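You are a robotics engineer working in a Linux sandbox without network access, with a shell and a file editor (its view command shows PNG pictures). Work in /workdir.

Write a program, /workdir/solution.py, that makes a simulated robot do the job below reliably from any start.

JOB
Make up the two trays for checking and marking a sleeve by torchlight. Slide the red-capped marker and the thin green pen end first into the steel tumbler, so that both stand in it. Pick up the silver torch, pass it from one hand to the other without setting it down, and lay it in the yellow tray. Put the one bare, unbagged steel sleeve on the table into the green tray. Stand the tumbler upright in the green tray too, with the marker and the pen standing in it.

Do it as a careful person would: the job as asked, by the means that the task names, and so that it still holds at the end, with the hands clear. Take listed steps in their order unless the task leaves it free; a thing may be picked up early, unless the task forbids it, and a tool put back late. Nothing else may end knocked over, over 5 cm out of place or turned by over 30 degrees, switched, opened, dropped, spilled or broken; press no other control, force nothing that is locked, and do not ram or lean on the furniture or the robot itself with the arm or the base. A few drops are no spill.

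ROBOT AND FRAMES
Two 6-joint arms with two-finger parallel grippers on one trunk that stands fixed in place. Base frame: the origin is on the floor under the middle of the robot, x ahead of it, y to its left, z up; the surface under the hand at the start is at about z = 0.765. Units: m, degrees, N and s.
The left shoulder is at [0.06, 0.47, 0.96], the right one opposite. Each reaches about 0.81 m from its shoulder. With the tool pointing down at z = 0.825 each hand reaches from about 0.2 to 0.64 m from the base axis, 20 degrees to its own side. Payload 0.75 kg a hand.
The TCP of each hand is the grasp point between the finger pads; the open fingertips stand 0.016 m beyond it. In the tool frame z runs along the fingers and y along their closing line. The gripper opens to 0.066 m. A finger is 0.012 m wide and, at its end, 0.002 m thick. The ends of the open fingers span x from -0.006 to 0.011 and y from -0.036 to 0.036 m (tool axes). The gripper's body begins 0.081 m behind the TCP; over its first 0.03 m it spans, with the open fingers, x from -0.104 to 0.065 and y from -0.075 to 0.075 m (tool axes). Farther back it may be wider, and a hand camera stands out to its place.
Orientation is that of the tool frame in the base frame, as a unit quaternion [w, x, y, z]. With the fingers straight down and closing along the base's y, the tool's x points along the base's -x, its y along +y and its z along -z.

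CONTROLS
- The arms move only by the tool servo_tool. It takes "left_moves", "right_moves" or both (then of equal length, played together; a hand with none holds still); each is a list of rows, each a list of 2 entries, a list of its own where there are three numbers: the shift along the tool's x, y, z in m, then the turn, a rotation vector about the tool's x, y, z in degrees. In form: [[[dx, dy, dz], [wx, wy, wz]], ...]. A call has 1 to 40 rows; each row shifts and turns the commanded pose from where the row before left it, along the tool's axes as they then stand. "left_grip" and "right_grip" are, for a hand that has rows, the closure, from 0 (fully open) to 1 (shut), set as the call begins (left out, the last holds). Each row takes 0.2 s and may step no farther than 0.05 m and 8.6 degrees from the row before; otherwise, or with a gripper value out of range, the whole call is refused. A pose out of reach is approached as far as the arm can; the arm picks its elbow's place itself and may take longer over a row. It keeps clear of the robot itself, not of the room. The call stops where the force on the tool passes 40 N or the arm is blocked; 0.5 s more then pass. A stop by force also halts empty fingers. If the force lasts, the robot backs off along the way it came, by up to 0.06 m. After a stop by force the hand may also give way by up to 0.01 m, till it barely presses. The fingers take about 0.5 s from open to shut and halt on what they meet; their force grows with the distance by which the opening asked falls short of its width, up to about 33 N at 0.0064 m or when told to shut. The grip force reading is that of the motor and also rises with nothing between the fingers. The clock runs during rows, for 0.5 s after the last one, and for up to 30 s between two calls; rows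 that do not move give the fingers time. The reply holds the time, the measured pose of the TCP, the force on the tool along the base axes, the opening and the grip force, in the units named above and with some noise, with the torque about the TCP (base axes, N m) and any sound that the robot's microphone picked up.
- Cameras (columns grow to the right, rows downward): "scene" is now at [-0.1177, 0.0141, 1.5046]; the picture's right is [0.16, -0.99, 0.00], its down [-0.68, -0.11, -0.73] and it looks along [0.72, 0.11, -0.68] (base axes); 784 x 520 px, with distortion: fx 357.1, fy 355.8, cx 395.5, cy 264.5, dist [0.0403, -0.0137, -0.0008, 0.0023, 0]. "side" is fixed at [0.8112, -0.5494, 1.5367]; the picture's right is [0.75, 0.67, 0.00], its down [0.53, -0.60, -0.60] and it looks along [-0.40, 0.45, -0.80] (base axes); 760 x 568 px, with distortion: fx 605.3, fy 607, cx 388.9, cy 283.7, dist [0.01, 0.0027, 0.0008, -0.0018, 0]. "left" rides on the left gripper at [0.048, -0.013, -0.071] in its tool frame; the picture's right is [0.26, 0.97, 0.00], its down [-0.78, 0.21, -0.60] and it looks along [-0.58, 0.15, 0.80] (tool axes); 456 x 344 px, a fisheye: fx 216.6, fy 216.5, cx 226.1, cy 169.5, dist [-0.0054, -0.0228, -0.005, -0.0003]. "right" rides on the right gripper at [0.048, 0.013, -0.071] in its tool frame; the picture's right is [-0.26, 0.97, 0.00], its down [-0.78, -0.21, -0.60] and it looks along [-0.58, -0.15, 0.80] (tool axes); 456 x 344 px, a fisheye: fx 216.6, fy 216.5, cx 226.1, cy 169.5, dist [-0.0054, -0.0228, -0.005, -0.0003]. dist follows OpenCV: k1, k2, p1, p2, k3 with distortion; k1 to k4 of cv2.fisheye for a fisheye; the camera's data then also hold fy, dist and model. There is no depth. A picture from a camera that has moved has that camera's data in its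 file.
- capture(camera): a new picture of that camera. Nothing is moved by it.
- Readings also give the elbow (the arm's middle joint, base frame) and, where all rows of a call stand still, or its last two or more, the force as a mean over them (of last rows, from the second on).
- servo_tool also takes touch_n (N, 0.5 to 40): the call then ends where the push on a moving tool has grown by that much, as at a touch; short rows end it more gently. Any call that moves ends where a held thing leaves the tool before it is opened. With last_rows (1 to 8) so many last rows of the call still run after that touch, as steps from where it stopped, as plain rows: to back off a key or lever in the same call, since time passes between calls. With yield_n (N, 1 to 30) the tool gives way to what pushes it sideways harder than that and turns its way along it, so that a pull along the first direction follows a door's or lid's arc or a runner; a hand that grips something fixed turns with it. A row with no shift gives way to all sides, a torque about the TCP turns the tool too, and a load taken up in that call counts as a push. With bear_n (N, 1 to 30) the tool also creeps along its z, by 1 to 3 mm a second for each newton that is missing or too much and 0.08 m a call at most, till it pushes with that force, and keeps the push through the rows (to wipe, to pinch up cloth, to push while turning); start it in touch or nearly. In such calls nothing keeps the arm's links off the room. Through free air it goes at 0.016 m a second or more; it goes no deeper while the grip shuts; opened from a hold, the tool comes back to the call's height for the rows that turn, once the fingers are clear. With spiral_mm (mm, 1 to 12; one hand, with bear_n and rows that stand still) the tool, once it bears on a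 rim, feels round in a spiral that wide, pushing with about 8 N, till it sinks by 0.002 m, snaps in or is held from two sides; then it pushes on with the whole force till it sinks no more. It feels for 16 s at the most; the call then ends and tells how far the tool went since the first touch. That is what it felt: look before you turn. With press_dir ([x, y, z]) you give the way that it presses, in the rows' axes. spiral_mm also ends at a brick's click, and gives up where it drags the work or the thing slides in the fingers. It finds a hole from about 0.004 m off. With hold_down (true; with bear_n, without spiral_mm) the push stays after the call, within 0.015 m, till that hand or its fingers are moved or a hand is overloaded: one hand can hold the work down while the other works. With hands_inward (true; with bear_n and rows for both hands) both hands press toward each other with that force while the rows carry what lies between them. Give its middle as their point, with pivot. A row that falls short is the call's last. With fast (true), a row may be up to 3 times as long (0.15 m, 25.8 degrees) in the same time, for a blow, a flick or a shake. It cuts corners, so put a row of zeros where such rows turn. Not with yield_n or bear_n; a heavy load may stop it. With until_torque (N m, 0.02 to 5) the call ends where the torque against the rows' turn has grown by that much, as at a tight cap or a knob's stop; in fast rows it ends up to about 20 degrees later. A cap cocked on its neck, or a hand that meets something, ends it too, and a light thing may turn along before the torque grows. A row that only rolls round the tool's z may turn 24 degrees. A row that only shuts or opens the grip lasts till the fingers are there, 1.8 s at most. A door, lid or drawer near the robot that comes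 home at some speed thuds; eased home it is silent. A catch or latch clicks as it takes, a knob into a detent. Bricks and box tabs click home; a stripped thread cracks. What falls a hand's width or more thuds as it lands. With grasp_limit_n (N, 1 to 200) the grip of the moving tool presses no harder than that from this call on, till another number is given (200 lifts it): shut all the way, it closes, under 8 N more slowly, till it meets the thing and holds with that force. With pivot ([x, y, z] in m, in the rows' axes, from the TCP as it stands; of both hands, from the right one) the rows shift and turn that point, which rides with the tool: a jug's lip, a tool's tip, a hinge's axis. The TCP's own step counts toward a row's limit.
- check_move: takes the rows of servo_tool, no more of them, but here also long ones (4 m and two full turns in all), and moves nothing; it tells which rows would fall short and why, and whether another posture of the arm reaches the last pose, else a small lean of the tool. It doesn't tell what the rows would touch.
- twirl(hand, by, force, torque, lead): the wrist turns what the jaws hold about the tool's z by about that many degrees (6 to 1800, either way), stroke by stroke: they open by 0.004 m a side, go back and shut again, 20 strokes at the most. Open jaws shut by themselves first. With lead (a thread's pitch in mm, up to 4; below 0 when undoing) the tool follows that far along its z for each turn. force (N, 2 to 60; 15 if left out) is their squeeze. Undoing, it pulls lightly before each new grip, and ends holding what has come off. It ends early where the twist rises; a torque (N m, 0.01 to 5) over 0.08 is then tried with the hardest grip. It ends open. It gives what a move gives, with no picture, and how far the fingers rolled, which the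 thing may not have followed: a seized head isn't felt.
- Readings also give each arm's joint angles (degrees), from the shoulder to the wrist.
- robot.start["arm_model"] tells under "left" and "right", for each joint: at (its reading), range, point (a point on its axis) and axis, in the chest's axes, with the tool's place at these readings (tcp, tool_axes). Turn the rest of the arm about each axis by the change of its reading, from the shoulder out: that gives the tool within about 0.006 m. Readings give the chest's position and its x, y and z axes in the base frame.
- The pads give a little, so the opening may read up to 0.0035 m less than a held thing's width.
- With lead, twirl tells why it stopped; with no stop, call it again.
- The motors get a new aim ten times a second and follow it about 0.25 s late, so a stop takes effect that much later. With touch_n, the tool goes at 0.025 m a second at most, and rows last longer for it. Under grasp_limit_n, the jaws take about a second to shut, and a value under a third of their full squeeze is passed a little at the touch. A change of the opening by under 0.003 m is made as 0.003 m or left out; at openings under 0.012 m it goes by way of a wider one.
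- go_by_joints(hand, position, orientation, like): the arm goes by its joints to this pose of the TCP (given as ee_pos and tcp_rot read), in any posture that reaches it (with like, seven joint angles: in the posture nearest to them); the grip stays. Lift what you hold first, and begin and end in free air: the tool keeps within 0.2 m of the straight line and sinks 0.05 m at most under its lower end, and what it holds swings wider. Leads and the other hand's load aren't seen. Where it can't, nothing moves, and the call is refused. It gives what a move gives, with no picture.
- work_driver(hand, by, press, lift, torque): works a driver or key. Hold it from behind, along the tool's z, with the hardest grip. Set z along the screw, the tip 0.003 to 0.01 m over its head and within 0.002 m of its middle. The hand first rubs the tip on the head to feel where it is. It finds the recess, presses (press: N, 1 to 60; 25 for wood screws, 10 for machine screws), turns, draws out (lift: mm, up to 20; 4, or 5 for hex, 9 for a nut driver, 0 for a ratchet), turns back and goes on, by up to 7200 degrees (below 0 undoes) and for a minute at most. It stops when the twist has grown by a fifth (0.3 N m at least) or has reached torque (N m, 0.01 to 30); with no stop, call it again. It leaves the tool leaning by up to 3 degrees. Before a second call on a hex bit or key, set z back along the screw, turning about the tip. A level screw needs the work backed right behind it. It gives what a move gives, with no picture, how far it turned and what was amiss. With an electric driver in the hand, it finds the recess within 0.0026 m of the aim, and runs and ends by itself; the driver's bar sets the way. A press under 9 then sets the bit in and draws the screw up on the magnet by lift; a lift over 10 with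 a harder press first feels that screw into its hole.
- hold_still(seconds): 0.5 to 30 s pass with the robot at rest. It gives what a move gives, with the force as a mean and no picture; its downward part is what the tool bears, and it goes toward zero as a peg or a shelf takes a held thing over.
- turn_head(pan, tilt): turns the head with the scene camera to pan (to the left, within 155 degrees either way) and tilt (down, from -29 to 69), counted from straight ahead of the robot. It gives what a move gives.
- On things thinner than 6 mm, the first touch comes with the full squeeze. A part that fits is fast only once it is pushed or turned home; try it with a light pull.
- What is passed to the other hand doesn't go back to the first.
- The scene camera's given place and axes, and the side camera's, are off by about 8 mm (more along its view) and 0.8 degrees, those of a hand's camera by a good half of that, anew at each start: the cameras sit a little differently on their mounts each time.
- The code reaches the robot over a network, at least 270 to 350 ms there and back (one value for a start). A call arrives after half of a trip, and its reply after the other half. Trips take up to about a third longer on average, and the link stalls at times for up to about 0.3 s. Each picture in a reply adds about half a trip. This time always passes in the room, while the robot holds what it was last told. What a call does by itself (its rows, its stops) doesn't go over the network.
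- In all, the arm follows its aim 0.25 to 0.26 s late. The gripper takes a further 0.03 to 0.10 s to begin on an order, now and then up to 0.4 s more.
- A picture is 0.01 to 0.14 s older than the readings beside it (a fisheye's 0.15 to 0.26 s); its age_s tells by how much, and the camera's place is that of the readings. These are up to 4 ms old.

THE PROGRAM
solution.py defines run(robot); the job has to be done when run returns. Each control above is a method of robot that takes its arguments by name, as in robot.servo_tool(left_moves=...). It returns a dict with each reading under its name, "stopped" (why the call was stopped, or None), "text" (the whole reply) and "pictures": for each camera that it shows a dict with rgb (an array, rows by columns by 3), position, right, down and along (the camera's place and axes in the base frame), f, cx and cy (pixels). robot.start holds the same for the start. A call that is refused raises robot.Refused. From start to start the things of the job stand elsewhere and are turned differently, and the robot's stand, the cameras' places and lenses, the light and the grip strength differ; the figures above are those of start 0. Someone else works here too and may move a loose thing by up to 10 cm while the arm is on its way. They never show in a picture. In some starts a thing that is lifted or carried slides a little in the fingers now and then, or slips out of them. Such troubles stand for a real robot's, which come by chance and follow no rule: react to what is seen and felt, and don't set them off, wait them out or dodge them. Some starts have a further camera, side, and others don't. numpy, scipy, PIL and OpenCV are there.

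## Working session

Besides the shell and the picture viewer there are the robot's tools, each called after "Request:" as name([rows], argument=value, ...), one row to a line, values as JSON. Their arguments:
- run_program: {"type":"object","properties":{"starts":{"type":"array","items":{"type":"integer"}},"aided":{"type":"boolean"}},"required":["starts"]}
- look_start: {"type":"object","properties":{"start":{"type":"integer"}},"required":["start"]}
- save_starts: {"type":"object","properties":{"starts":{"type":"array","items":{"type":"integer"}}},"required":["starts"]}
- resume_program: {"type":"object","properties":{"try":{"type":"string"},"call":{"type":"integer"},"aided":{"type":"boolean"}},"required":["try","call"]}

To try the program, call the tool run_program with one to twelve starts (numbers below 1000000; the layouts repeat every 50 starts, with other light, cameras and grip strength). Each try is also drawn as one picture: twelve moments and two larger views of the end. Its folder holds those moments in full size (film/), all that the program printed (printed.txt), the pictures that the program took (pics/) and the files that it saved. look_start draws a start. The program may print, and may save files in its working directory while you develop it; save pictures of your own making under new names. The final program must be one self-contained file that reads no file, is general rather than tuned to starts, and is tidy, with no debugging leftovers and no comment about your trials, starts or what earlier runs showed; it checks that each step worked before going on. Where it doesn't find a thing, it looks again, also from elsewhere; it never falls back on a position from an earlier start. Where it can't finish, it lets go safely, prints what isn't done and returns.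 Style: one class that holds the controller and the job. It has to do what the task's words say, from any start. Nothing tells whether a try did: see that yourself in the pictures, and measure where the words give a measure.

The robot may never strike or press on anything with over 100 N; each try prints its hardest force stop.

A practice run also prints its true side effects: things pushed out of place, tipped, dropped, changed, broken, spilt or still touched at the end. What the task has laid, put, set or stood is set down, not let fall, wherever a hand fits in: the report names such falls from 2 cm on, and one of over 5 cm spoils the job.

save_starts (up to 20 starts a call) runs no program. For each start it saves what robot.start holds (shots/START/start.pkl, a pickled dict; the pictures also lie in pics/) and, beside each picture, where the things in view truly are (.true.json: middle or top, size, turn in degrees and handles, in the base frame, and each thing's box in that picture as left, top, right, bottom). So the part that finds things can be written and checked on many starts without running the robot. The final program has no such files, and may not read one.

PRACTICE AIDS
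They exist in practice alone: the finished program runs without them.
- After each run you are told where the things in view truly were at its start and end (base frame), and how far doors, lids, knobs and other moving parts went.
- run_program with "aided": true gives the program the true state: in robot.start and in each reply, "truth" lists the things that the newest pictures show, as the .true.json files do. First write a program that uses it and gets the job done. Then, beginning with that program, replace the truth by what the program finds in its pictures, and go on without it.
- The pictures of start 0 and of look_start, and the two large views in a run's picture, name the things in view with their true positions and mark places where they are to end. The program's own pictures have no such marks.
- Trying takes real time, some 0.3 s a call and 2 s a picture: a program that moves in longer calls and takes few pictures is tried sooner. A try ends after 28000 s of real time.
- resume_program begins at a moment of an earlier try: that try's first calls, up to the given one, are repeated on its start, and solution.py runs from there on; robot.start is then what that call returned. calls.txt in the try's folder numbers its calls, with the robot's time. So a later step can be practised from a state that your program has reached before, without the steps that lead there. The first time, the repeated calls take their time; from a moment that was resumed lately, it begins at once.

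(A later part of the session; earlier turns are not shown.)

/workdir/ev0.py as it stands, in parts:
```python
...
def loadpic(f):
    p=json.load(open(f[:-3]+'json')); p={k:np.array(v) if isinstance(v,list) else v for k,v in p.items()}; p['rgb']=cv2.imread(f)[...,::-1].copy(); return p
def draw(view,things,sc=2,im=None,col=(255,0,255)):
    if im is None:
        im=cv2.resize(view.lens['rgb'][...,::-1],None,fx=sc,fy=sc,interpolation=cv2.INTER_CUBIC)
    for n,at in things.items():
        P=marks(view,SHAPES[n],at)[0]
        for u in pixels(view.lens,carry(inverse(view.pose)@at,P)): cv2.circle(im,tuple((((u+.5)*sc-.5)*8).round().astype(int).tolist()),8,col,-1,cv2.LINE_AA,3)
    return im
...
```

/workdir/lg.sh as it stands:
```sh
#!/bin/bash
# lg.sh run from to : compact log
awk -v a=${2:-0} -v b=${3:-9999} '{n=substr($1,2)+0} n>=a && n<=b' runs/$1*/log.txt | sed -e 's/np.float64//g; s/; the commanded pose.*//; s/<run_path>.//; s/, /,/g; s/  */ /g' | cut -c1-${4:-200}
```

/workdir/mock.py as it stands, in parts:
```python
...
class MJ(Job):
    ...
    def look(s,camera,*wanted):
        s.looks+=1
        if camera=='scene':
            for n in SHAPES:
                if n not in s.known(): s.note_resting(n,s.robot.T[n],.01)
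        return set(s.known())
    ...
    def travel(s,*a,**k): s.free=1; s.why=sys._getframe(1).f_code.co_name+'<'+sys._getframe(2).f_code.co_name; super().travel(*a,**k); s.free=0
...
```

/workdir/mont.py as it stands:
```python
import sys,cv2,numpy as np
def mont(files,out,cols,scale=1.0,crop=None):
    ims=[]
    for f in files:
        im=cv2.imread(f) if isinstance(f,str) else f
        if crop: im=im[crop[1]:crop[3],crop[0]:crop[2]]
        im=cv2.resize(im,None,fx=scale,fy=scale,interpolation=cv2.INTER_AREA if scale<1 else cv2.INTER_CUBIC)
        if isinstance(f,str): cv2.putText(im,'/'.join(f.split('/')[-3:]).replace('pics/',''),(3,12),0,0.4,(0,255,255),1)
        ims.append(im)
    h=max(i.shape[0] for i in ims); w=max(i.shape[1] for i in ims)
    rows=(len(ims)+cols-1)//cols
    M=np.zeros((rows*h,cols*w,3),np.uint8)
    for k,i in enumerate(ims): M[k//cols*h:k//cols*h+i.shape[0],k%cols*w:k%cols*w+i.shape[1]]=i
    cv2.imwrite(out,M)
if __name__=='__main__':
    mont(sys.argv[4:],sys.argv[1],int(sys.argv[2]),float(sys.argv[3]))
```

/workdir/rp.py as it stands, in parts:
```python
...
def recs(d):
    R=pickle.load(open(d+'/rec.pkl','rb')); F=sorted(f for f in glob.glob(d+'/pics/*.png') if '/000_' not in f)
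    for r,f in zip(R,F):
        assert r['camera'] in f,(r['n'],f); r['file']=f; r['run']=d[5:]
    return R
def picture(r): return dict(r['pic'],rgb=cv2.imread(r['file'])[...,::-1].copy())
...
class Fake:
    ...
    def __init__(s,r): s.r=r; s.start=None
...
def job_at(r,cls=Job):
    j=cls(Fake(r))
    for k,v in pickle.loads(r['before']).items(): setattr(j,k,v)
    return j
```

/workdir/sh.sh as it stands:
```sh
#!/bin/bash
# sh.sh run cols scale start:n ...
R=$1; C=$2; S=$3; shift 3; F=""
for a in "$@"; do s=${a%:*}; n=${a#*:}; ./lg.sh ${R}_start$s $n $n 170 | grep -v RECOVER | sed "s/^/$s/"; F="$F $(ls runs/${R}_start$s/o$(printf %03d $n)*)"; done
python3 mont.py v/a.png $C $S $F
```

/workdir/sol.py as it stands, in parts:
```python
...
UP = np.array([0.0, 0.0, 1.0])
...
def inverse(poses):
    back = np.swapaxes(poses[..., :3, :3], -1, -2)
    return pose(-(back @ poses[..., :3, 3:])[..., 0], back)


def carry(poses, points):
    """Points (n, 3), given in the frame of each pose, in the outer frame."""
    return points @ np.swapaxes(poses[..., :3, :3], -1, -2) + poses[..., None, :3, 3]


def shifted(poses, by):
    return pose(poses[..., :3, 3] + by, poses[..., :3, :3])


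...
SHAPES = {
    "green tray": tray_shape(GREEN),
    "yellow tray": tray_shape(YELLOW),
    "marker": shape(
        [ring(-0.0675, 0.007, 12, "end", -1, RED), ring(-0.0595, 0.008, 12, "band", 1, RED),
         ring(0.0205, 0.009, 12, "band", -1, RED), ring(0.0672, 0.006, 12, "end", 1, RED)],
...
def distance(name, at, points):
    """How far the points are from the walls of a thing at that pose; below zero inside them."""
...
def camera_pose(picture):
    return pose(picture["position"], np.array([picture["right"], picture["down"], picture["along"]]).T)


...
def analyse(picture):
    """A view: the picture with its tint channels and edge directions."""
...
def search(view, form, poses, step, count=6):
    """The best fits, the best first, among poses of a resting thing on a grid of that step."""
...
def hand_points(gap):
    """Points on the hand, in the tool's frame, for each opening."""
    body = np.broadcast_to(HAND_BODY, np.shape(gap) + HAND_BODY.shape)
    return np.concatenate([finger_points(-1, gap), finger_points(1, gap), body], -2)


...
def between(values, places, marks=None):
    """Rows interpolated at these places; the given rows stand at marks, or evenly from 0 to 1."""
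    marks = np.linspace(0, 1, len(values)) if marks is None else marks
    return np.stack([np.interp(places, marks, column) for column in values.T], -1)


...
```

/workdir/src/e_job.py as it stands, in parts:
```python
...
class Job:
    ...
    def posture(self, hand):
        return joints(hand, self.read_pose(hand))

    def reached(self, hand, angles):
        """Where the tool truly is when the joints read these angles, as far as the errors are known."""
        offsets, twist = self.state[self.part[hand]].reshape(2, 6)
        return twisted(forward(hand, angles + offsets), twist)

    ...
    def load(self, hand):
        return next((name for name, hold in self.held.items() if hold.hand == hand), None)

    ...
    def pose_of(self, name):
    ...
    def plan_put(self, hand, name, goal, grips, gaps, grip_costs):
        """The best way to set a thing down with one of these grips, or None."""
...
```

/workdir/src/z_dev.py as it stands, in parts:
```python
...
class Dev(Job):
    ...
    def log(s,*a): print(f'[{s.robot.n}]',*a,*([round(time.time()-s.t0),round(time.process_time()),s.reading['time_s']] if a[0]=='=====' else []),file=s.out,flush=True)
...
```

```bash
cd /workdir && ./lg.sh 012_start54 162 184 230; echo; ./lg.sh 012_start62 112 124 230
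```

```text
[162] LOOK scene ('tumbler','green tray') d [-27.8,6.2,14.0] e [-0.3,-0.2,0.1]
[162] green tray ok [(0.83,0.96,0.7)] 
[162] yellow tray ok [(0.75,0.85,1.2)] 
[162] marker ok [] 1.72 est-true [4.4,2.3,-0.2] tilt 116
[162] tumbler ok [(0.55,1.0,0.4)] est-true [1.5,-0.6,-0.5] tilt 0
[162] torch ok [(0.38,1.0,0.4)] est-true [2.1,-4.6,0.7] tilt 108
[162] sleeve ok [(0.67,1.0,1.4)] est-true [4.5,1.7,0.5] tilt 0
[162] plan_pick left tumbler green tray (3.55,'gap',0.026,'z',[0.42,-0.36,-0.83],'x',[-0.74,0.39,-0.54])
[162] plan_pick right tumbler green tray None
[162] plan_pick left tumbler green tray (3.55,'gap',0.026,'z',[0.42,-0.36,-0.83],'x',[-0.74,0.39,-0.54])
[163] travel left [0.52,0.118,0.984] err [2.3,3.6,-9.8] [-0.1,1.4,0.6] q [-36.0,23.0,80.0,-7.0,43.0,-2.0] F [-9.0,8.0,0.3] w 0.0655 0.1
[164] LOOK left ('tumbler',) d [4.2,2.0,-7.4] e [1.8,0.9,0.9]
[164] green tray ok [(0.88,0.5,0.8)] est-true [4.5,1.7,0.5] tilt 0
[164] marker ok [] 7.88 est-true [4.8,-0.8,-2.2] tilt 116
[164] tumbler ok [(0.59,1.0,1.1)] est-true [2.5,1.5,-0.5] tilt 0
[164] sleeve ok [(0.8,1.0,2.8)] est-true [3.9,1.4,0.5] tilt 0
[164] pen ok [] 3.5 est-true [-20.7,24.2,-3.0] tilt 99
[164] plan_pick left tumbler green tray (2.74,'gap',0.026,'z',[0.42,-0.36,-0.83],'x',[-0.74,0.39,-0.54])
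[165] travel left [0.556,0.09,0.913] err [-3.0,1.7,-2.2] [0.3,0.3,-0.1] q [-37.0,35.0,73.0,-6.0,38.0,-3.0] F [-15.4,11.3,0.1] w 0.0655 0.1
[166] LOOK left ('tumbler',) d [5.5,2.2,-7.0] e [1.5,1.1,1.0]
[166] green tray ok [(0.64,0.38,1.2)] est-true [3.6,1.7,0.5] tilt 0
[166] yellow tray ok [(0.62,0.81,0.6)] est-true [3.6,-2.4,0.5] tilt 0
[166] marker ok [] 6.86 est-true [7.7,-3.4,-1.2] tilt 116
[166] tumbler ok [(0.62,0.93,0.8)] est-true [2.1,2.9,-0.5] tilt 0
[166] torch ok [(0.39,0.99,2.4)] est-true [1.0,-3.9,0.7] tilt 108
[166] sleeve ok [(0.82,0.75,1.5)] est-true [3.9,1.3,0.5] tilt 0
[166] pen ok [] 3.62 est-true [-21.3,30.1,-2.2] tilt 99
[166] plan_pick left tumbler green tray (2.56,'gap',0.026,'z',[0.42,-0.36,-0.83],'x',[-0.75,0.39,-0.54])
[167] slide left [0.568,0.081,0.888] err [2.4,-1.2,-0.4] [0.0,-0.1,-0.1] q [-37.0,40.0,68.0,-5.0,37.0,-3.0] F [-15.6,12.6,0.8] w 0.0256 0.0
[168] slide left [0.583,0.068,0.859] err [-0.8,-0.1,0.6] [0.0,-0.1,-0.1] q [-37.0,46.0,63.0,-5.0,36.0,-3.0] F [-16.6,14.2,1.9] w 0.0256 0.1
[168] pressed left [0.583,0.068,0.859] err [-0.8,-0.1,0.6] [0.0,-0.1,-0.1] q [-37.0,46.0,63.0,-5.0,36.0,-3.0] F [-16.6,14.2,1.9] w 0.0256 0.1
[169] grip left 0 -> 0.0043 32.1 F [-8.3,5.9,3.1]
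[170] slide left [0.583,0.066,0.91] err [-1.8,1.3,-11.8] [1.1,0.8,-0.3] q [-37.0,44.0,59.0,-4.0,43.0,-4.0] F [0.9,-1.6,-8.1] w 0.002 31.9
[171] LOOK left () d [5.0,3.2,-7.1] e [1.7,1.2,1.4]
[171] yellow tray ok [(0.59,0.46,0.8)] est-true [3.4,-2.3,0.5] tilt 0
[171] marker ok [] 1.01 est-true [20.1,-22.8,43.3] tilt 121
[171] tumbler ok [(0.23,0.58,1.7),(0.51,0.61,3.8)] est-true [12.0,-37.1,33.6] tilt 38 held [-0.7,-19.4,100.3] axis [-0.05,-0.129,-0.99]
[171] sleeve ok [(0.56,0.36,0.8)] est-true [4.0,1.2,0.5] tilt 0
[171] pen MISS [] 0.67 est-true [1.0,2.6,42.9] tilt 141
[172] travel left [0.526,0.176,0.961] err [-0.3,-0.2,6.8] [-0.5,-0.3,0.1] q [-33.0,22.0,81.0,-2.0,51.0,-18.0] F [16.6,-10.7,-2.0] w 0.002 32.5
[173] LOOK left ('green tray','tumbler') d [5.2,3.8,-4.2] e [1.9,1.0,1.7]
[173] green tray ok [(0.63,0.87,0.7)] est-true [4.5,1.1,0.5] tilt 0
[173] marker ok [] 3.0 est-true [34.1,-17.7,38.5] tilt 113
[173] tumbler ok [(0.47,0.63,1.5)] est-true [28.8,-33.8,29.5] tilt 37 held [-0.3,-17.9,103.0] axis [-0.054,-0.133,-0.99]
[173] sleeve MISS [(0.01,0.97,0.0),(0.11,0.95,0.7),(0.1,1.0,0.4),(0.1,0.98,2.5)] est-true [4.1,1.2,0.5] tilt 0
[173] pen MISS [] 0.0 est-true [18.2,4.3,44.5] tilt 139
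[174] travel left [0.55,0.292,0.924] err [1.6,0.3,1.7] [0.1,-0.3,-0.1] q [-18.0,29.0,74.0,-7.0,68.0,-30.0] F [-19.2,5.1,-3.8] w 0.002 31.9
[175] slide left [0.55,0.292,0.912] err [2.9,-1.0,5.0] [-0.6,-1.0,0.3] q [-18.0,29.0,76.0,-7.0,65.0,-30.0] F [14.6,-5.0,11.1] w 0.002 32.0
[176] slide left [0.55,0.292,0.866] err [-2.8,0.1,0.1] [-0.0,0.4,-0.4] q [-18.0,32.0,80.0,-8.0,59.0,-29.0] F [4.7,0.0,8.7] w 0.002 31.8
[176] pressed left [0.55,0.292,0.869] err [-2.8,0.1,-2.9] [-0.0,0.4,-0.4] q [-18.0,32.0,80.0,-8.0,59.0,-29.0] F [4.7,0.0,8.7] w 0.002 31.8
[177] GONE? green tray False 0.43 []
[178] grip left 0.026 -> 0.0261 0.1 F [-5.0,1.8,2.7]
[179] slide left [0.541,0.3,0.931] err [-1.2,-0.2,-1.6] [0.1,0.1,0.4] q [-18.0,27.0,77.0,-7.0,69.0,-30.0] F [0.1,-0.4,-8.9] w 0.0261 0.0
[180] grip left 0.066 -> 0.0661 0.2 F [-0.9,-0.6,-8.3]
[181] travel left [0.28,0.47,1.06] err [0.3,2.2,6.5] [-0.2,-1.5,-0.2] q [1.0,-29.0,117.0,-2.0,89.0,3.0] F [9.8,-1.8,5.1] w 0.0661 0.0
[182] LOOK scene ('tumbler','green tray') d [-27.1,6.4,14.0] e [-0.3,-0.1,0.1]
[182] green tray ok [(0.81,0.75,0.5)] 
[182] yellow tray ok [(0.74,0.86,1.1)] 
[182] marker MISS [] 0.77 est-true [137.1,-35.2,60.1] tilt 148
[182] tumbler ok [(0.08,1.0,1.5),(0.44,1.0,1.9),(0.44,1.0,0.9),(0.39,1.0,2.3)] est-true [137.6,-53.6,20.5] tilt 84
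[182] torch ok [(0.37,1.0,0.6)] est-true [1.1,-3.9,0.7] tilt 108
[182] sleeve ok [(0.67,1.0,1.2)] est-true [4.1,1.3,0.5] tilt 0
[182] pen MISS [] 1.51 est-true [117.1,-22.1,64.2] tilt 92
[182] plan_pick left tumbler green tray (1.17,'gap',0.026,'z',[0.1,-0.18,-0.98],'x',[-0.86,0.48,-0.17])
[182] plan_pick right tumbler green tray None
[182] plan_pick left tumbler green tray (1.17,'gap',0.026,'z',[0.1,-0.18,-0.98],'x',[-0.86,0.48,-0.17])
[183] travel left [0.526,0.208,1.008] err [0.7,-0.8,-11.9] [-0.1,1.3,0.0] q [-27.0,30.0,60.0,-9.0,80.0,6.0] F [-19.4,10.0,-7.4] w 0.0661 0.1
[184] LOOK left ('tumbler',) d [3.3,5.1,-4.4] e [2.5,0.8,1.8]
[184] green tray ok [(0.92,0.76,1.2)] est-true [3.4,0.8,0.5] tilt 0
[184] marker MISS [] 0.47 est-true [150.9,-8.5,60.1] tilt 148
[184] tumbler ok [(0.29,1.0,4.8),(0.4,1.0,0.4),(0.4,1.0,0.4),(0.4,1.0,0.4)] est-true [151.5,-26.9,20.5] tilt 84
[184] sleeve ok [(0.84,0.63,1.6)] est-true [4.0,1.5,0.5] tilt 0
[184] pen MISS [] 1.04 est-true [138.5,-5.0,64.8] tilt 92
[184] plan_pick left tumbler green tray (0.56,'gap',0.026,'z',[0.1,-0.18,-0.98],'x',[-0.86,0.48,-0.17])

[112] LOOK left ('tumbler',) d [8.5,6.2,-6.3] e [6.3,-0.6,-4.1]
[112] green tray ok [(0.9,0.5,1.0)] est-true [4.0,1.9,0.5] tilt 0
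[112] yellow tray ok [(0.67,0.43,1.2)] est-true [5.9,0.6,0.5] tilt 0
[112] marker ok [] 4.91 est-true [9.3,0.9,-1.7] tilt 107
[112] tumbler ok [(0.55,1.0,0.7)] est-true [2.2,1.6,-0.5] tilt 0
[112] torch ok [(0.32,0.79,1.2)] est-true [2.4,0.7,0.7] tilt 108
[112] sleeve ok [(0.81,0.96,2.7)] est-true [4.2,2.3,0.5] tilt 0
[112] pen ok [] 3.44 est-true [-15.7,3.2,3.3] tilt 114
[112] plan_pick left tumbler green tray (4.52,'gap',0.026,'z',[0.63,-0.25,-0.74],'x',[-0.74,0.12,-0.67])
[113] travel left [0.549,0.044,0.908] err [-0.8,-0.2,-0.4] [-0.1,0.4,-0.4] q [-47.0,38.0,71.0,28.0,32.0,-59.0] F [-12.1,15.2,0.1] w 0.0658 0.0
[114] LOOK left ('tumbler',) d [10.2,7.5,-6.9] e [6.4,-1.2,-3.6]
[114] green tray ok [(0.61,0.43,1.2)] est-true [3.8,2.4,0.5] tilt 0
[114] yellow tray ok [(0.78,0.5,1.1)] est-true [5.6,0.7,0.5] tilt 0
[114] marker ok [] 4.94 est-true [8.3,1.9,-1.7] tilt 107
[114] tumbler ok [(0.59,1.0,0.6)] est-true [1.2,2.5,-0.5] tilt 0
[114] torch ok [(0.4,0.84,1.0)] est-true [2.1,0.7,0.7] tilt 108
[114] sleeve ok [(0.84,0.69,1.3)] est-true [4.5,2.5,0.5] tilt 0
[114] pen ok [] 4.38 est-true [-14.0,6.4,1.5] tilt 114
[114] plan_pick left tumbler green tray (4.4,'gap',0.026,'z',[0.63,-0.25,-0.74],'x',[-0.74,0.12,-0.67])
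[115] grip left 0.026 -> 0.0258 0.1 F [1.5,-0.2,3.5]
[116] travel left [0.591,0.084,0.904] err [-1.4,-0.8,-0.3] [0.0,-0.0,-0.3] q [-40.0,39.0,70.0,23.0,29.0,-50.0] F [-12.1,10.5,2.6] w 0.0258 0.0
[117] slide left [0.607,0.078,0.885] err [0.1,0.3,-1.0] [0.2,0.2,0.1] q [-40.0,44.0,64.0,22.0,30.0,-49.0] F [-17.2,14.5,1.0] w 0.0258 0.2
[118] slide left [0.629,0.069,0.86] err [0.2,-0.6,0.5] [-0.3,0.2,-0.2] q [-39.0,52.0,55.0,20.0,31.0,-46.0] F [-19.6,15.7,1.1] w 0.0258 0.0
[118] pressed left [0.629,0.069,0.86] err [0.2,-0.6,0.5] [-0.3,0.2,-0.2] q [-39.0,52.0,55.0,20.0,31.0,-46.0] F [-19.6,15.7,1.1] w 0.0258 0.0
[119] grip left 0 -> 0.0062 19.8 F [-9.2,6.2,4.5]
[120] slide left [0.629,0.068,0.91] err [0.5,1.5,-9.4] [0.7,0.4,0.3] q [-39.0,49.0,51.0,17.0,38.0,-43.0] F [-2.1,2.8,-0.6] w 0.0 16.0
[120] RECOVER the left hand was stopped in row 9 (left hand): the held thing left the tool
[121] grip left 0.02 -> 0.02 0.0 F [-1.7,3.9,-1.8]
[122] slide left [0.599,0.082,0.938] err [-0.5,0.8,-7.5] [0.4,0.5,0.1] q [-40.0,40.0,64.0,19.0,37.0,-45.0] F [20.7,-17.7,-1.0] w 0.02 0.1
[123] travel left [0.28,0.47,1.06] err [-1.3,0.5,6.0] [-0.8,-1.8,-0.5] q [0.0,-30.0,118.0,-1.0,88.0,-6.0] F [11.5,-1.3,3.7] w 0.02 0.1
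[124] LOOK scene ('tumbler','green tray') d [-17.8,-3.8,8.1] e [0.0,-0.5,0.6]
[124] green tray ok [(0.87,0.82,0.7)] 
[124] yellow tray ok [(0.78,0.81,0.6)] 
[124] marker MISS [] 0.1 est-true [72.5,-397.5,53.3] tilt 100
[124] tumbler ok [(0.6,0.43,0.0),(0.42,1.0,0.5),(0.37,0.44,0.9),(0.42,1.0,0.1)] est-true [63.4,-434.9,16.5] tilt 84
[124] torch ok [(0.43,1.0,0.3)] est-true [2.2,0.6,0.7] tilt 108
[124] sleeve ok [(0.7,1.0,1.0)] est-true [4.7,2.6,0.5] tilt 0
[124] pen MISS [] 0.0 est-true [65.6,-403.2,56.0] tilt 155
[124] plan_pick left tumbler green tray None
[124] plan_pick right tumbler green tray None
[124] plan_pick left tumbler middle of the table None
[124] plan_pick right tumbler middle of the table (3.91,'gap',0.026,'z',[0.5,-0.22,-0.83],'x',[-0.83,0.16,-0.54])
[124] plan_pick right tumbler middle of the table (3.91,'gap',0.026,'z',[0.5,-0.22,-0.83],'x',[-0.83,0.16,-0.54])
```

```bash
cd /workdir && ./sh.sh 012 3 0.6 54:166 54:171 54:173 62:114 59:40 59:51 >/dev/null; ./lg.sh 012_start59 38 49 230
```

```text
[38] LOOK right () d [0.7,1.0,-2.0] e [1.8,1.7,0.9]
[38] marker MISS [] est-true [-1.3,0.3,0.3] tilt 90
[38] pen ok [(0.71,0.42,1.0)] est-true [2.8,-0.9,-3.4] tilt 2 held [48.2,-1.0,28.5] axis [-0.944,0.009,-0.329]
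[39] travel right [0.436,0.046,0.957] err [0.7,-0.8,-2.0] [-0.3,0.1,-0.0] q [48.0,34.0,72.0,33.0,37.0,-47.0] F [3.8,2.4,-6.1] w 0.0081 26.5
[40] LOOK right ('tumbler','pen') d [9.2,-3.0,6.1] e [1.6,-1.2,-0.1]
[40] green tray ok [(0.71,0.43,1.3)] est-true [14.8,-1.4,0.5] tilt 0
[40] marker ok [] 8.03 est-true [-0.0,0.9,0.3] tilt 90
[40] tumbler ok [(0.61,1.0,0.9)] est-true [7.3,-4.2,-0.5] tilt 0
[40] torch ok [(0.59,0.92,1.7)] est-true [10.7,0.3,-3.3] tilt 0
[40] pen ok [(0.75,0.39,0.3)] est-true [7.2,-0.0,0.3] tilt 63 held [48.4,-0.9,28.0] axis [-0.951,0.01,-0.31]
[41] travel right [0.556,0.044,0.997] err [0.5,-1.3,10.6] [0.6,-0.7,-0.7] q [37.0,49.0,61.0,109.0,43.0,-116.0] F [-16.4,-13.2,4.6] w 0.0081 25.3
[42] slide right [0.556,0.044,0.985] err [-0.7,1.1,-0.1] [0.1,-0.2,0.2] q [37.0,51.0,61.0,109.0,44.0,-117.0] F [-10.7,-6.2,5.3] w 0.0081 26.3
[43] slide right [0.556,0.044,0.887] err [1.1,-2.4,-2.9] [-0.3,0.2,-0.3] q [37.0,62.0,60.0,118.0,48.0,-129.0] F [-16.9,-13.0,8.9] w 0.0081 26.2
[43] pressed right [0.556,0.044,0.887] err [1.1,-2.4,-2.9] [-0.3,0.2,-0.3] q [37.0,62.0,60.0,118.0,48.0,-129.0] F [-16.9,-13.0,8.9] w 0.0081 26.2
[44] GONE? tumbler False 0.37 []
[45] grip right 0.036 -> 0.036 0.1 F [-1.1,-1.9,0.4]
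[46] slide right [0.539,-0.026,0.887] err [-1.1,0.7,-7.7] [-0.4,0.9,0.5] q [31.0,53.0,79.0,119.0,57.0,-137.0] F [16.3,12.1,-11.3] w 0.036 0.1
[47] grip right 0.066 -> 0.066 0.1 F [-1.4,-1.0,-0.4]
[48] travel right [0.28,-0.47,1.06] err [-2.8,-1.2,7.8] [0.4,-1.6,-0.1] q [0.0,-28.0,115.0,-2.0,92.0,2.0] F [10.8,0.9,4.4] w 0.066 0.1
[49] LOOK scene ('pen','tumbler') d [-3.5,-3.0,-2.6] e [0.1,-0.0,-0.5]
[49] green tray ok [(0.71,0.97,0.8)] 
[49] yellow tray ok [(0.77,1.0,0.9)] 
[49] marker MISS [] est-true [-3.0,-51.0,29.3] tilt 35
[49] tumbler MISS [(0.22,1.0,4.0),(0.31,0.53,1.1),(0.25,1.0,0.5),(0.23,1.0,0.8)] est-true [8.4,-27.1,1.5] tilt 59
[49] torch ok [(0.46,1.0,0.7)] est-true [10.7,0.4,-3.3] tilt 0
[49] sleeve ok [(0.51,1.0,0.8)] est-true [7.2,-0.5,0.5] tilt 0
[49] pen MISS [(0.29,0.73,1.2),(0.31,0.52,2.5),(0.28,0.72,2.4),(0.17,0.86,1.9)] est-true [-93.3,35.4,63.1] tilt 144
```

View /workdir/v/a.png

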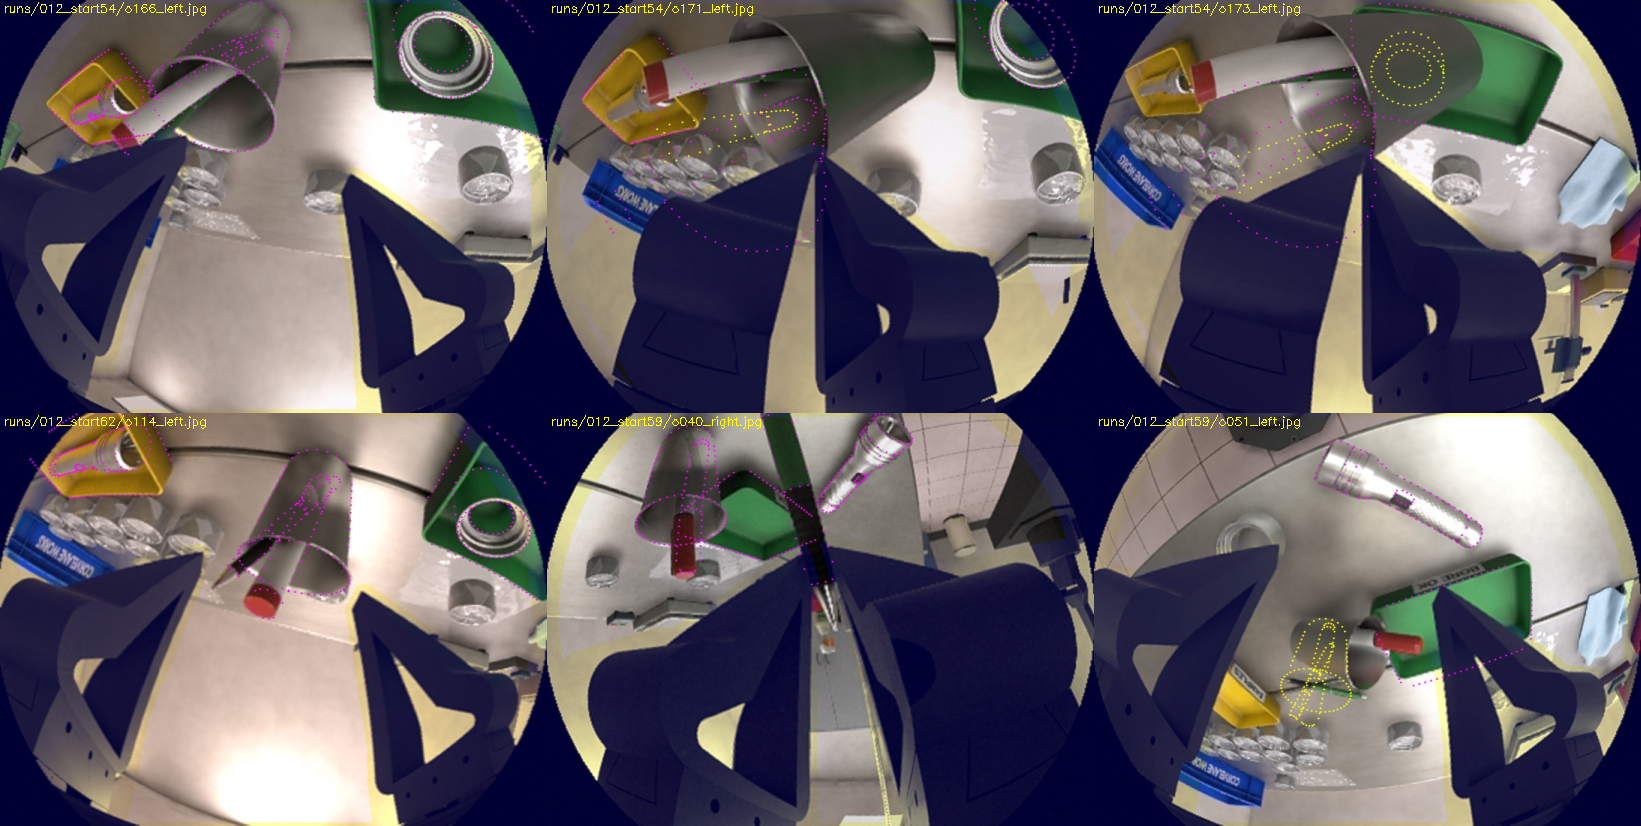

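```bash
cd /workdir && ls runs/012_start59/ | head -30 | tr '\n' ' '; ls runs/012_start59/film | head -20 | tr '\n' ' '; python3 mont.py v/a.png 2 0.9 runs/012_start59/o040_right.jpg runs/012_start59/o044_right.jpg; sed -n 40,50p runs/012_start59/calls.txt | cut -c1-250
```

```text
calls.txt film film.png log.txt o004_scene.jpg o005_scene.jpg o007_right.jpg o009_right.jpg o014_right.jpg o016_right.jpg o020_right.jpg o025_scene.jpg o026_scene.jpg o028_right.jpg o030_right.jpg o038_right.jpg o040_right.jpg o044_right.jpg o049_scene.jpg o051_left.jpg o053_left.jpg o055_left.jpg o057_left.jpg o059_scene.jpg o061_scene.jpg o063_scene.jpg o065_scene.jpg o067_left.jpg o069_left.jpg o071_scene.jpg 00_0s.png 01_346s.png 02_712s.png 03_769s.png 04_983s.png 05_1075s.png 06_1088s.png 07_1130s.png 08_1224s.png 09_1282s.png 10_1338s.png 11_1377s.png 40 112.1 s capture
41 118.3 s servo_tool
42 120.1 s servo_tool
43 123.8 s servo_tool
44 124.1 s capture
45 126.4 s servo_tool
46 129.5 s servo_tool
47 131.9 s servo_tool
48 139.0 s servo_tool
49 139.3 s capture
50 146.6 s servo_tool
```

View /workdir/v/a.png

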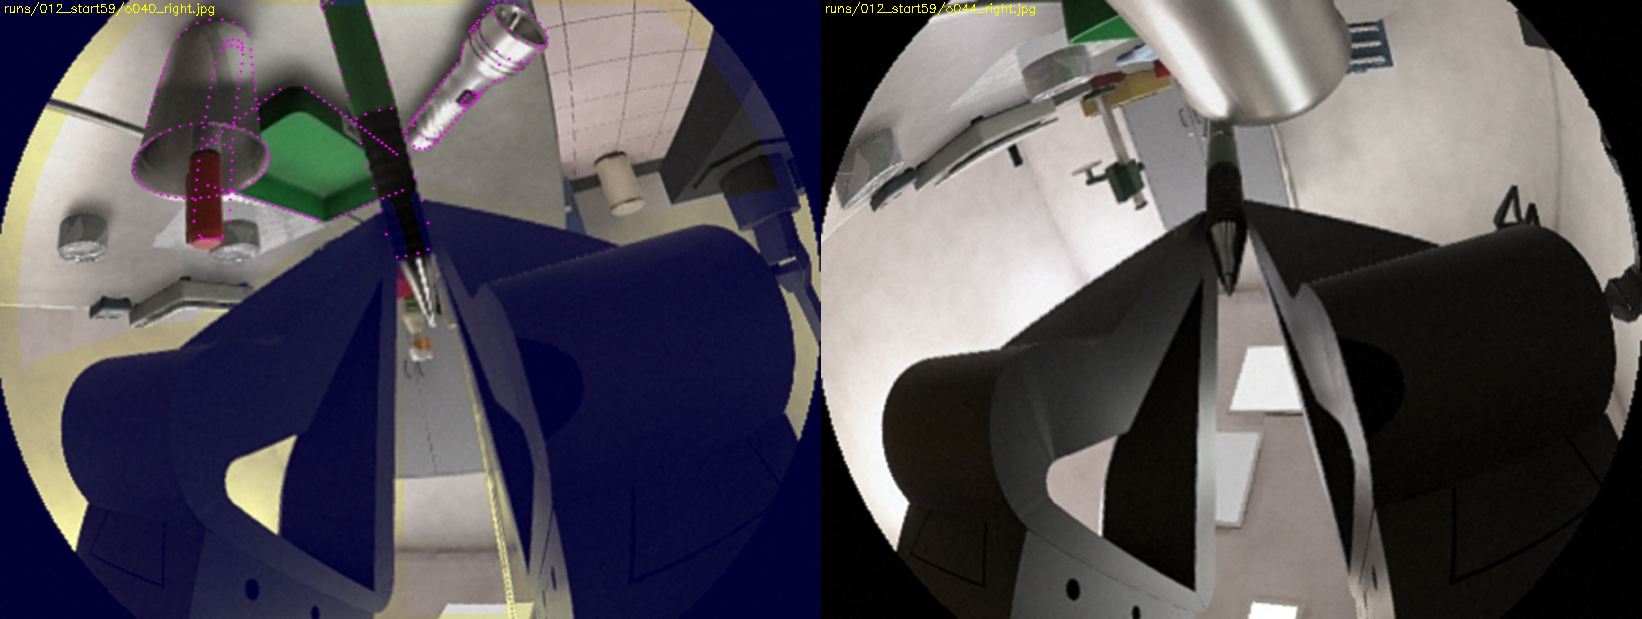

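```bash
cd /workdir && ls runs/012_start59/pics | sed -n 1,40p | tr '\n' ' '; cat ev0.py | head -40; cat rp.py
```

```text
000_left.json 000_left.png 000_right.json 000_right.png 000_scene.json 000_scene.png 000_side.json 000_side.png 005_scene.json 005_scene.png 006_scene.json 006_scene.png 009_right.json 009_right.png 011_right.json 011_right.png 018_right.json 018_right.png 021_right.json 021_right.png 027_right.json 027_right.png 034_scene.json 034_scene.png 035_scene.json 035_scene.png 038_right.json 038_right.png 040_right.json 040_right.png 051_right.json 051_right.png 053_right.json 053_right.png 058_right.json 058_right.png 065_scene.json 065_scene.png 067_left.json 067_left.png import sys,time,json,pickle,glob
from sol import *
from mont import mont
np.set_printoptions(precision=2,suppress=True,linewidth=170)
NAMES={'marker pen':'marker','pen':'pen','torch':'torch','bare steel sleeve':'sleeve','steel tumbler':'tumbler','green bore-ok tray':'green tray','yellow sample tray':'yellow tray'}
def truth_of(L):
    return {NAMES[t['name']]:resting(NAMES[t['name']],*(t.get('centre') or t['top'])[:2],t['yaw']*DEG) for t in L if t['name'] in NAMES}
def start_truth(s):
    T={}
    for c in('scene','left','right','side'): T.update(truth_of(json.load(open(f'shots/{s%50}/pics/000_{c}.true.json'))['things']))
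    return T
def loadpic(f):
    p=json.load(open(f[:-3]+'json')); p={k:np.array(v) if isinstance(v,list) else v for k,v in p.items()}; p['rgb']=cv2.imread(f)[...,::-1].copy(); return p
def draw(view,things,sc=2,im=None,col=(255,0,255)):
    if im is None:
        im=cv2.resize(view.lens['rgb'][...,::-1],None,fx=sc,fy=sc,interpolation=cv2.INTER_CUBIC)
    for n,at in things.items():
        P=marks(view,SHAPES[n],at)[0]
        for u in pixels(view.lens,carry(inverse(view.pose)@at,P)): cv2.circle(im,tuple((((u+.5)*sc-.5)*8).round().astype(int).tolist()),8,col,-1,cv2.LINE_AA,3)
    return im
def crop(view,im,at,sc,size):
    u=pixels(view.lens,carry(inverse(view.pose),at[None,:3,3]))[0]*sc
    return cv2.getRectSubPix(im,size,(float(u[0]),float(u[1])))
def heads():
    return [(int(f.split('start')[1].split('/')[0]),f) for f in sorted(glob.glob('runs/00[78]_*/pics/*_scene.png')) if '/000_' not in f]
"""replay helpers"""
from ev0 import *
import sol,os,types
class Unp(pickle.Unpickler): pass
def runs(pat): return sorted(d for p in pat.split(',') for d in glob.glob(f'runs/{p}*') if os.path.exists(d+'/rec.pkl'))
def recs(d):
    R=pickle.load(open(d+'/rec.pkl','rb')); F=sorted(f for f in glob.glob(d+'/pics/*.png') if '/000_' not in f)
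    for r,f in zip(R,F):
        assert r['camera'] in f,(r['n'],f); r['file']=f; r['run']=d[5:]
    return R
def picture(r): return dict(r['pic'],rgb=cv2.imread(r['file'])[...,::-1].copy())
def true_pose(n,t,like=None):
    c=np.array(t['centre'])
    if n in PENS:
        if c[2]<0.78: return resting(n,*c[:2],t['yaw']*DEG)
        return None
    if n=='torch': return resting(n,*c[:2],t['yaw']*DEG,TABLE+.002*(c[2]>9)) if c[2]<.79 else None
    h=SHAPES[n].walls[-1,0]/2
    return resting(n,*c[:2],t['yaw']*DEG,TABLE if c[2]-h<.7665 else c[2]-h) if c[2]-h<.772 and t['tilt']<5 else None
class Fake:
    Refused=Exception
    def __init__(s,r): s.r=r; s.start=None
    def capture(s,camera): return {'pictures':{camera:picture(s.r)}}
def job_at(r,cls=Job):
    j=cls(Fake(r))
    for k,v in pickle.loads(r['before']).items(): setattr(j,k,v)
    return j
```

```bash
cd /workdir && python3 - <<'EOF'
s=open('rp.py').read()
s=s.replace("""    for r,f in zip(R,F):
""","""    C=[int(l.split()[0]) for l in open(d+'/calls.txt') if l.strip().endswith('capture')]; F=dict(zip(C,F))
    for r in R:
        f=F[r['n']]
""")
s+='''
def pic_of(d,n):
    F=sorted(f for f in glob.glob(d+'/pics/*.png') if '/000_' not in f); F.sort(key=lambda f:int(f.split('/')[-1].split('_')[0]))
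    C=[int(l.split()[0]) for l in open(d+'/calls.txt') if l.strip().endswith('capture')]
    return dict(zip(C,F))[n]
'''
s=s.replace("if '/000_' not in f)\n    C=[int(l.split()[0]) for l in open(d+'/calls.txt') if l.strip().endswith('capture')]; F=","if '/000_' not in f); F.sort(key=lambda f:int(f.split('/')[-1].split('_')[0]))\n    C=[int(l.split()[0]) for l in open(d+'/calls.txt') if l.strip().endswith('capture')]; F=")
open('rp.py','w').write(s)
EOF
cat > t2.py <<'EOF'
from rp import *
d='runs/012_start59'
R={r['n']:r for r in recs(d)}; r=R[40]; j=job_at(r)
p=loadpic(pic_of(d,44)); print({k:v for k,v in p.items() if k!='rgb'})
p0=loadpic(pic_of(d,40))
v=analyse(p); v.pose=r['pose']@inverse(camera_pose(p0))@camera_pose(p)
v.pose=shifted(camera_pose(p),(r['pose']-camera_pose(p0))[:3,3]); 
im=draw(v,{n:r['at'][n] for n in ('tumbler','marker','green tray')})
cv2.imwrite('v/a.png',im); print(r['truth']['tumbler'],r['truth']['marker']); print(R[49]['truth']['tumbler'],R[49]['truth']['marker'],R[49]['truth']['pen'])
EOF
python3 t2.py
```

```text
Traceback (most recent call last):
  File "/workdir/t2.py", line 3, in <module>
    R={r['n']:r for r in recs(d)}; r=R[40]; j=job_at(r)
                                              ~~~~~~^^^
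  File "/workdir/rp.py", line 27, in job_at
    j=cls(Fake(r))
  File "/workdir/sol.py", line 726, in __init__
    self.mount, self.last_posture = {}, {hand: self.posture(hand) for hand in HANDS}
                                               ~~~~~~~~~~~~^^^^^^
  File "/workdir/sol.py", line 752, in posture
    return joints(hand, self.read_pose(hand))
                        ~~~~~~~~~~~~~~^^^^^^
  File "/workdir/sol.py", line 748, in read_pose
    w, *xyz = self.reading[f"{hand}_tcp_rot"]
              ~~~~~~~~~~~~^^^^^^^^^^^^^^^^^^^
TypeError: 'NoneType' object is not subscriptable
```

View /workdir/v/a.png

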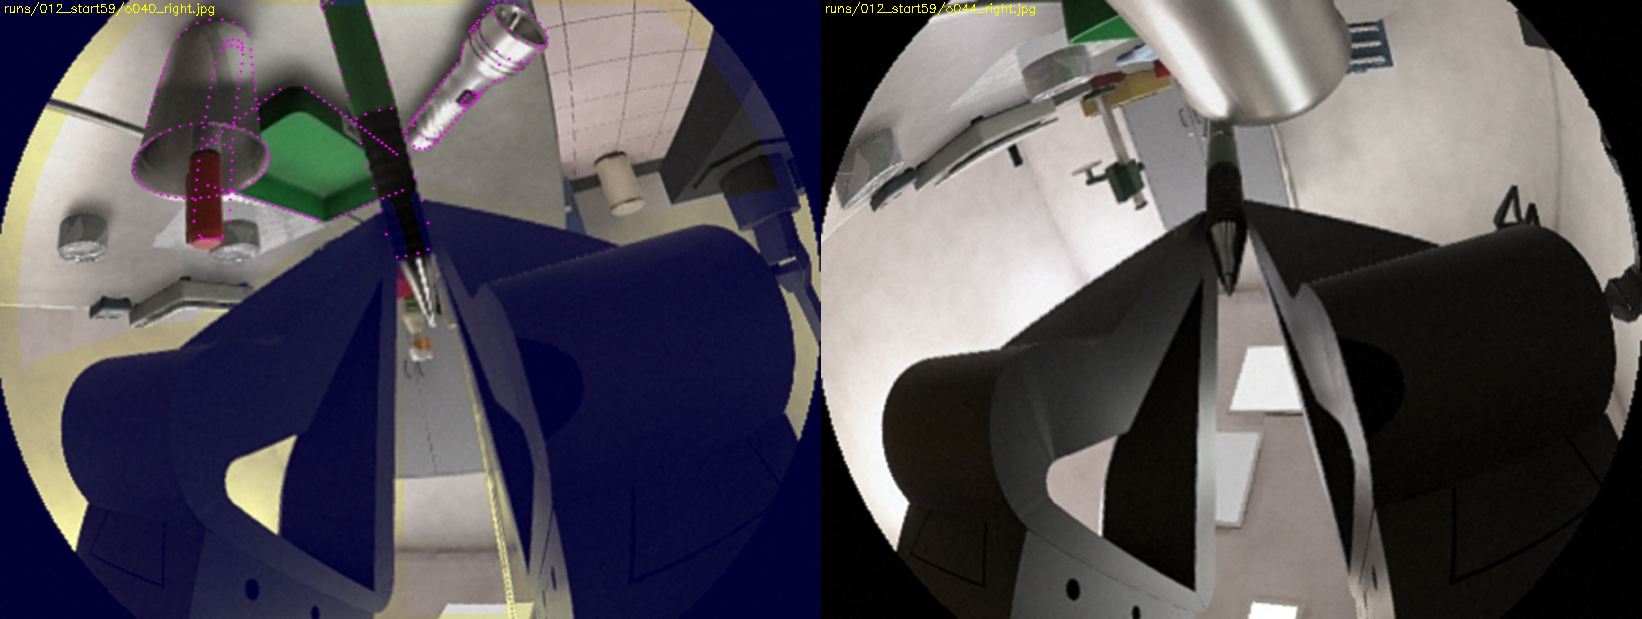

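```bash
cd /workdir && python3 - <<'EOF'
s=open('rp.py').read()
s=s.replace("def __init__(s,r): s.r=r; s.start=None","def __init__(s,r): s.r=r; s.start=pickle.loads(r['before']).get('reading') or pickle.load(open('shots/0/start.pkl','rb'))")
open('rp.py','w').write(s)
EOF
python3 t2.py
```

```text
{'position': array([ 0.51, -0.02,  0.84]), 'right': array([-0.93,  0.22,  0.29]), 'down': array([ 0.12, -0.59,  0.8 ]), 'along': array([0.35, 0.78, 0.52]), 'f': 216.6, 'cx': 226.1, 'cy': 169.5, 'fy': 216.5, 'dist': array([-0.01, -0.02, -0.01, -0.  ]), 'model': 'fisheye', 'age_s': 0.235}
{'name': 'steel tumbler', 'centre': [0.547, 0.084, 0.814], 'size': [0.076, 0.074, 0.097], 'yaw': -100.0, 'tilt': 0, 'foot_top_z': [0.765, 0.862]} {'name': 'marker pen', 'centre': [0.546, 0.085, 0.836], 'size': [0.135, 0.02, 0.018], 'yaw': 81.0, 'tilt': 90, 'foot_top_z': [0.769, 0.904]}
{'name': 'steel tumbler', 'centre': [0.546, 0.107, 0.812], 'size': [0.076, 0.074, 0.097], 'yaw': -113.0, 'tilt': 59, 'foot_top_z': [0.749, 0.875]} {'name': 'marker pen', 'centre': [0.549, 0.137, 0.807], 'size': [0.135, 0.02, 0.018], 'yaw': 83.0, 'tilt': 35, 'foot_top_z': [0.766, 0.848]} {'name': 'pen', 'centre': [0.657, 0.031, 0.771], 'size': [0.142, 0.012, 0.01], 'yaw': -129.0, 'tilt': 144, 'foot_top_z': [0.763, 0.778]}
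```

View /workdir/v/a.png

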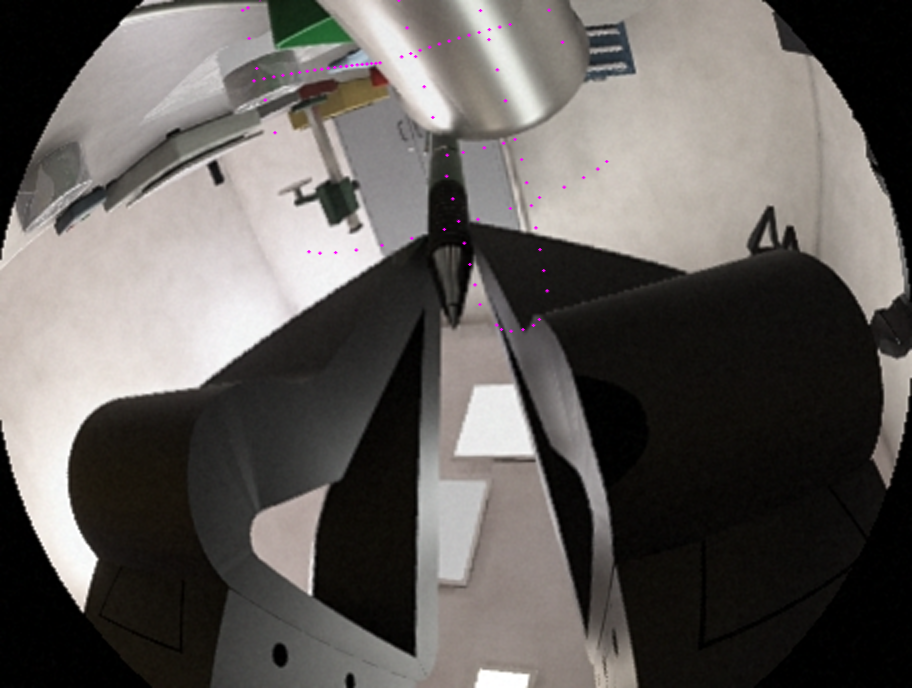

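```bash
cd /workdir && cat > t2.py <<'EOF'
from rp import *
d='runs/012_start59'
R={r['n']:r for r in recs(d)}; r=R[40]; j=job_at(r)
j.robot.start['pictures']={'right':picture(r)}
print(j.look('right','tumbler','pen'))
hold=j.held['pen']
plan=j.plan_put('right','pen','tumbler',inverse(hold.pose)[None],np.array([hold.gap]),np.zeros(1)); print(plan.cost,plan.end)
T=j.pose_of('tumbler'); print('tumbler',T[:3,3],'marker',j.pose_of('marker')[:3,2:].T)
def show(poses):
    for P in poses:
        at=P@hold.pose; sk=carry(at,SHAPES['pen'].skin); hp=carry(P,hand_points(.008))
        print((P[:3,3]*1000).round(),'low end',(carry(at,np.array([[0,0,-.071]]))[0]*1000).round(),*[f'{n} {distance(n,j.pose_of(n),sk).min()*1000:.0f}/{distance(n,j.pose_of(n),hp).min()*1000:.0f}' for n in('tumbler','marker')])
def follow(hand,via,pace,gap=None):
    show(j.reached(hand,between(np.vstack([j.posture(hand),via]),np.linspace(0,1,19))))
j.follow=follow
j.travel('right',shifted(plan.end,.11*UP)); print()
show(shifted(plan.end,np.linspace(.11,0,7)[:,None]*UP))
EOF
python3 t2.py
```

```text
{'marker', 'tumbler', 'torch', 'green tray', 'pen'}
2.6300674458532525 [[-0.02 -0.97  0.25  0.56]
 [-0.03  0.25  0.97  0.04]
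 [-1.    0.01 -0.04  0.89]
 [ 0.    0.    0.    1.  ]]
tumbler [0.55 0.08 0.77] marker [[ 0.03 -0.07  1.  ]
 [ 0.55  0.09  0.84]]
[438.  44. 958.] low end [428.   3. 839.] tumbler 94/109 marker 105/105
[435.  42. 975.] low end [425.   1. 856.] tumbler 103/124 marker 113/115
[433.  38. 993.] low end [422.  -2. 874.] tumbler 111/140 marker 121/127
[ 430.   34. 1010.] low end [419.  -6. 891.] tumbler 121/157 marker 131/141
[ 427.   30. 1027.] low end [416. -11. 908.] tumbler 131/173 marker 140/156
[ 423.   25. 1044.] low end [413. -16. 925.] tumbler 144/190 marker 151/171
[ 420.   19. 1060.] low end [409. -22. 941.] tumbler 158/207 marker 162/187
[ 426.   32. 1055.] low end [416.   3. 933.] tumbler 138/198 marker 142/176
[ 437.   42. 1055.] low end [428.  28. 929.] tumbler 118/192 marker 121/167
[ 455.   48. 1056.] low end [448.  49. 930.] tumbler 98/188 marker 97/159
[ 479.   48. 1059.] low end [476.  66. 934.] tumbler 82/177 marker 69/152
[ 509.   42. 1061.] low end [512.  75. 939.] tumbler 76/165 marker 43/149
[ 543.   30. 1060.] low end [555.  74. 942.] tumbler 84/157 marker 39/145
[ 545.   33. 1050.] low end [557.  77. 932.] tumbler 75/147 marker 28/136
[ 548.   35. 1039.] low end [560.  80. 922.] tumbler 65/137 marker 18/128
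[ 550.   38. 1029.] low end [562.  82. 911.] tumbler 54/126 marker 8/118
[ 552.   40. 1018.] low end [564.  84. 901.] tumbler 44/116 marker 4/107
[ 554.   42. 1007.] low end [566.  86. 890.] tumbler 33/107 marker 3/96
[556.  44. 997.] low end [568.  88. 879.] tumbler 23/97 marker 4/85

[556.  44. 997.] low end [568.  88. 879.] tumbler 23/97 marker 4/85
[556.  44. 978.] low end [568.  88. 861.] tumbler 15/85 marker 4/67
[556.  44. 960.] low end [568.  88. 842.] tumbler 13/75 marker 4/49
[556.  44. 942.] low end [568.  88. 824.] tumbler 11/67 marker 5/32
[556.  44. 923.] low end [568.  88. 806.] tumbler 10/49 marker 6/16
[556.  44. 905.] low end [568.  88. 787.] tumbler 8/31 marker 7/12
[556.  44. 887.] low end [568.  88. 769.] tumbler 7/12 marker 9/13
```

```bash
cd /workdir && cat > tg.py <<'EOF'
import sys,re,glob,numpy as np
name=sys.argv[2]
for d in sorted(sum([glob.glob(f'runs/{p}*') for p in sys.argv[1].split(',')],[])):
    L=open(d+'/log.txt').read().replace('np.float64','').split('\n'); plan=None; ok=True
    for i,l in enumerate(L):
        if 'plan_pick' in l and f' {name} ' in l and "'z'" in l and l.split()[3]==name: plan=l
        elif 'plan_pick' in l and "'z'" in l: plan=None
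        m=re.match(r'\[(\d+)\] grip (\w+) 0 -> (\S+) (\S+)',l)
        if m and plan and float(m.group(3))>0.0005:
            z=np.array(eval(re.search(r"'z', (\[.*?\])",plan).group(1))); x=np.array(eval(re.search(r"'x', (\[.*?\])",plan).group(1)))
            out=f"{d[5:]} {m.group(1):>3} {m.group(2)[0]} tilt {np.degrees(np.arcsin(x[2])):4.0f} w {m.group(3)} F {m.group(4)} "
            for k in L[i+1:i+40]:
                if re.search(r'\] grip ',k): break
                w=re.search(r'\] (slide|travel) .* w (\S+) ',k)
                if w: out+=f' {float(w.group(2))*1000:.1f}'
                t=re.search(r'est-true (\[.*?\]) tilt (\d+) held',k)
                if t and name in k: out+=f" <t{t.group(2)} {np.round(eval(t.group(1))).astype(int).tolist()}>".replace(', ',',')
                if 'RECOVER' in k: out+=' '+k.split('RECOVER')[1][-28:]; break
            print(out)
EOF
python3 tg.py 010,011,012 tumbler
```

```text
Traceback (most recent call last):
  File "/workdir/tg.py", line 10, in <module>
    z=np.array(eval(re.search(r"'z', (\[.*?\])",plan).group(1))); x=np.array(eval(re.search(r"'x', (\[.*?\])",plan).group(1)))
                                                                                  ^^^^^^^^^^^^^^^^^^^^^^^^^^^^^^^^^^^^^^^
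AttributeError: 'NoneType' object has no attribute 'group'
```

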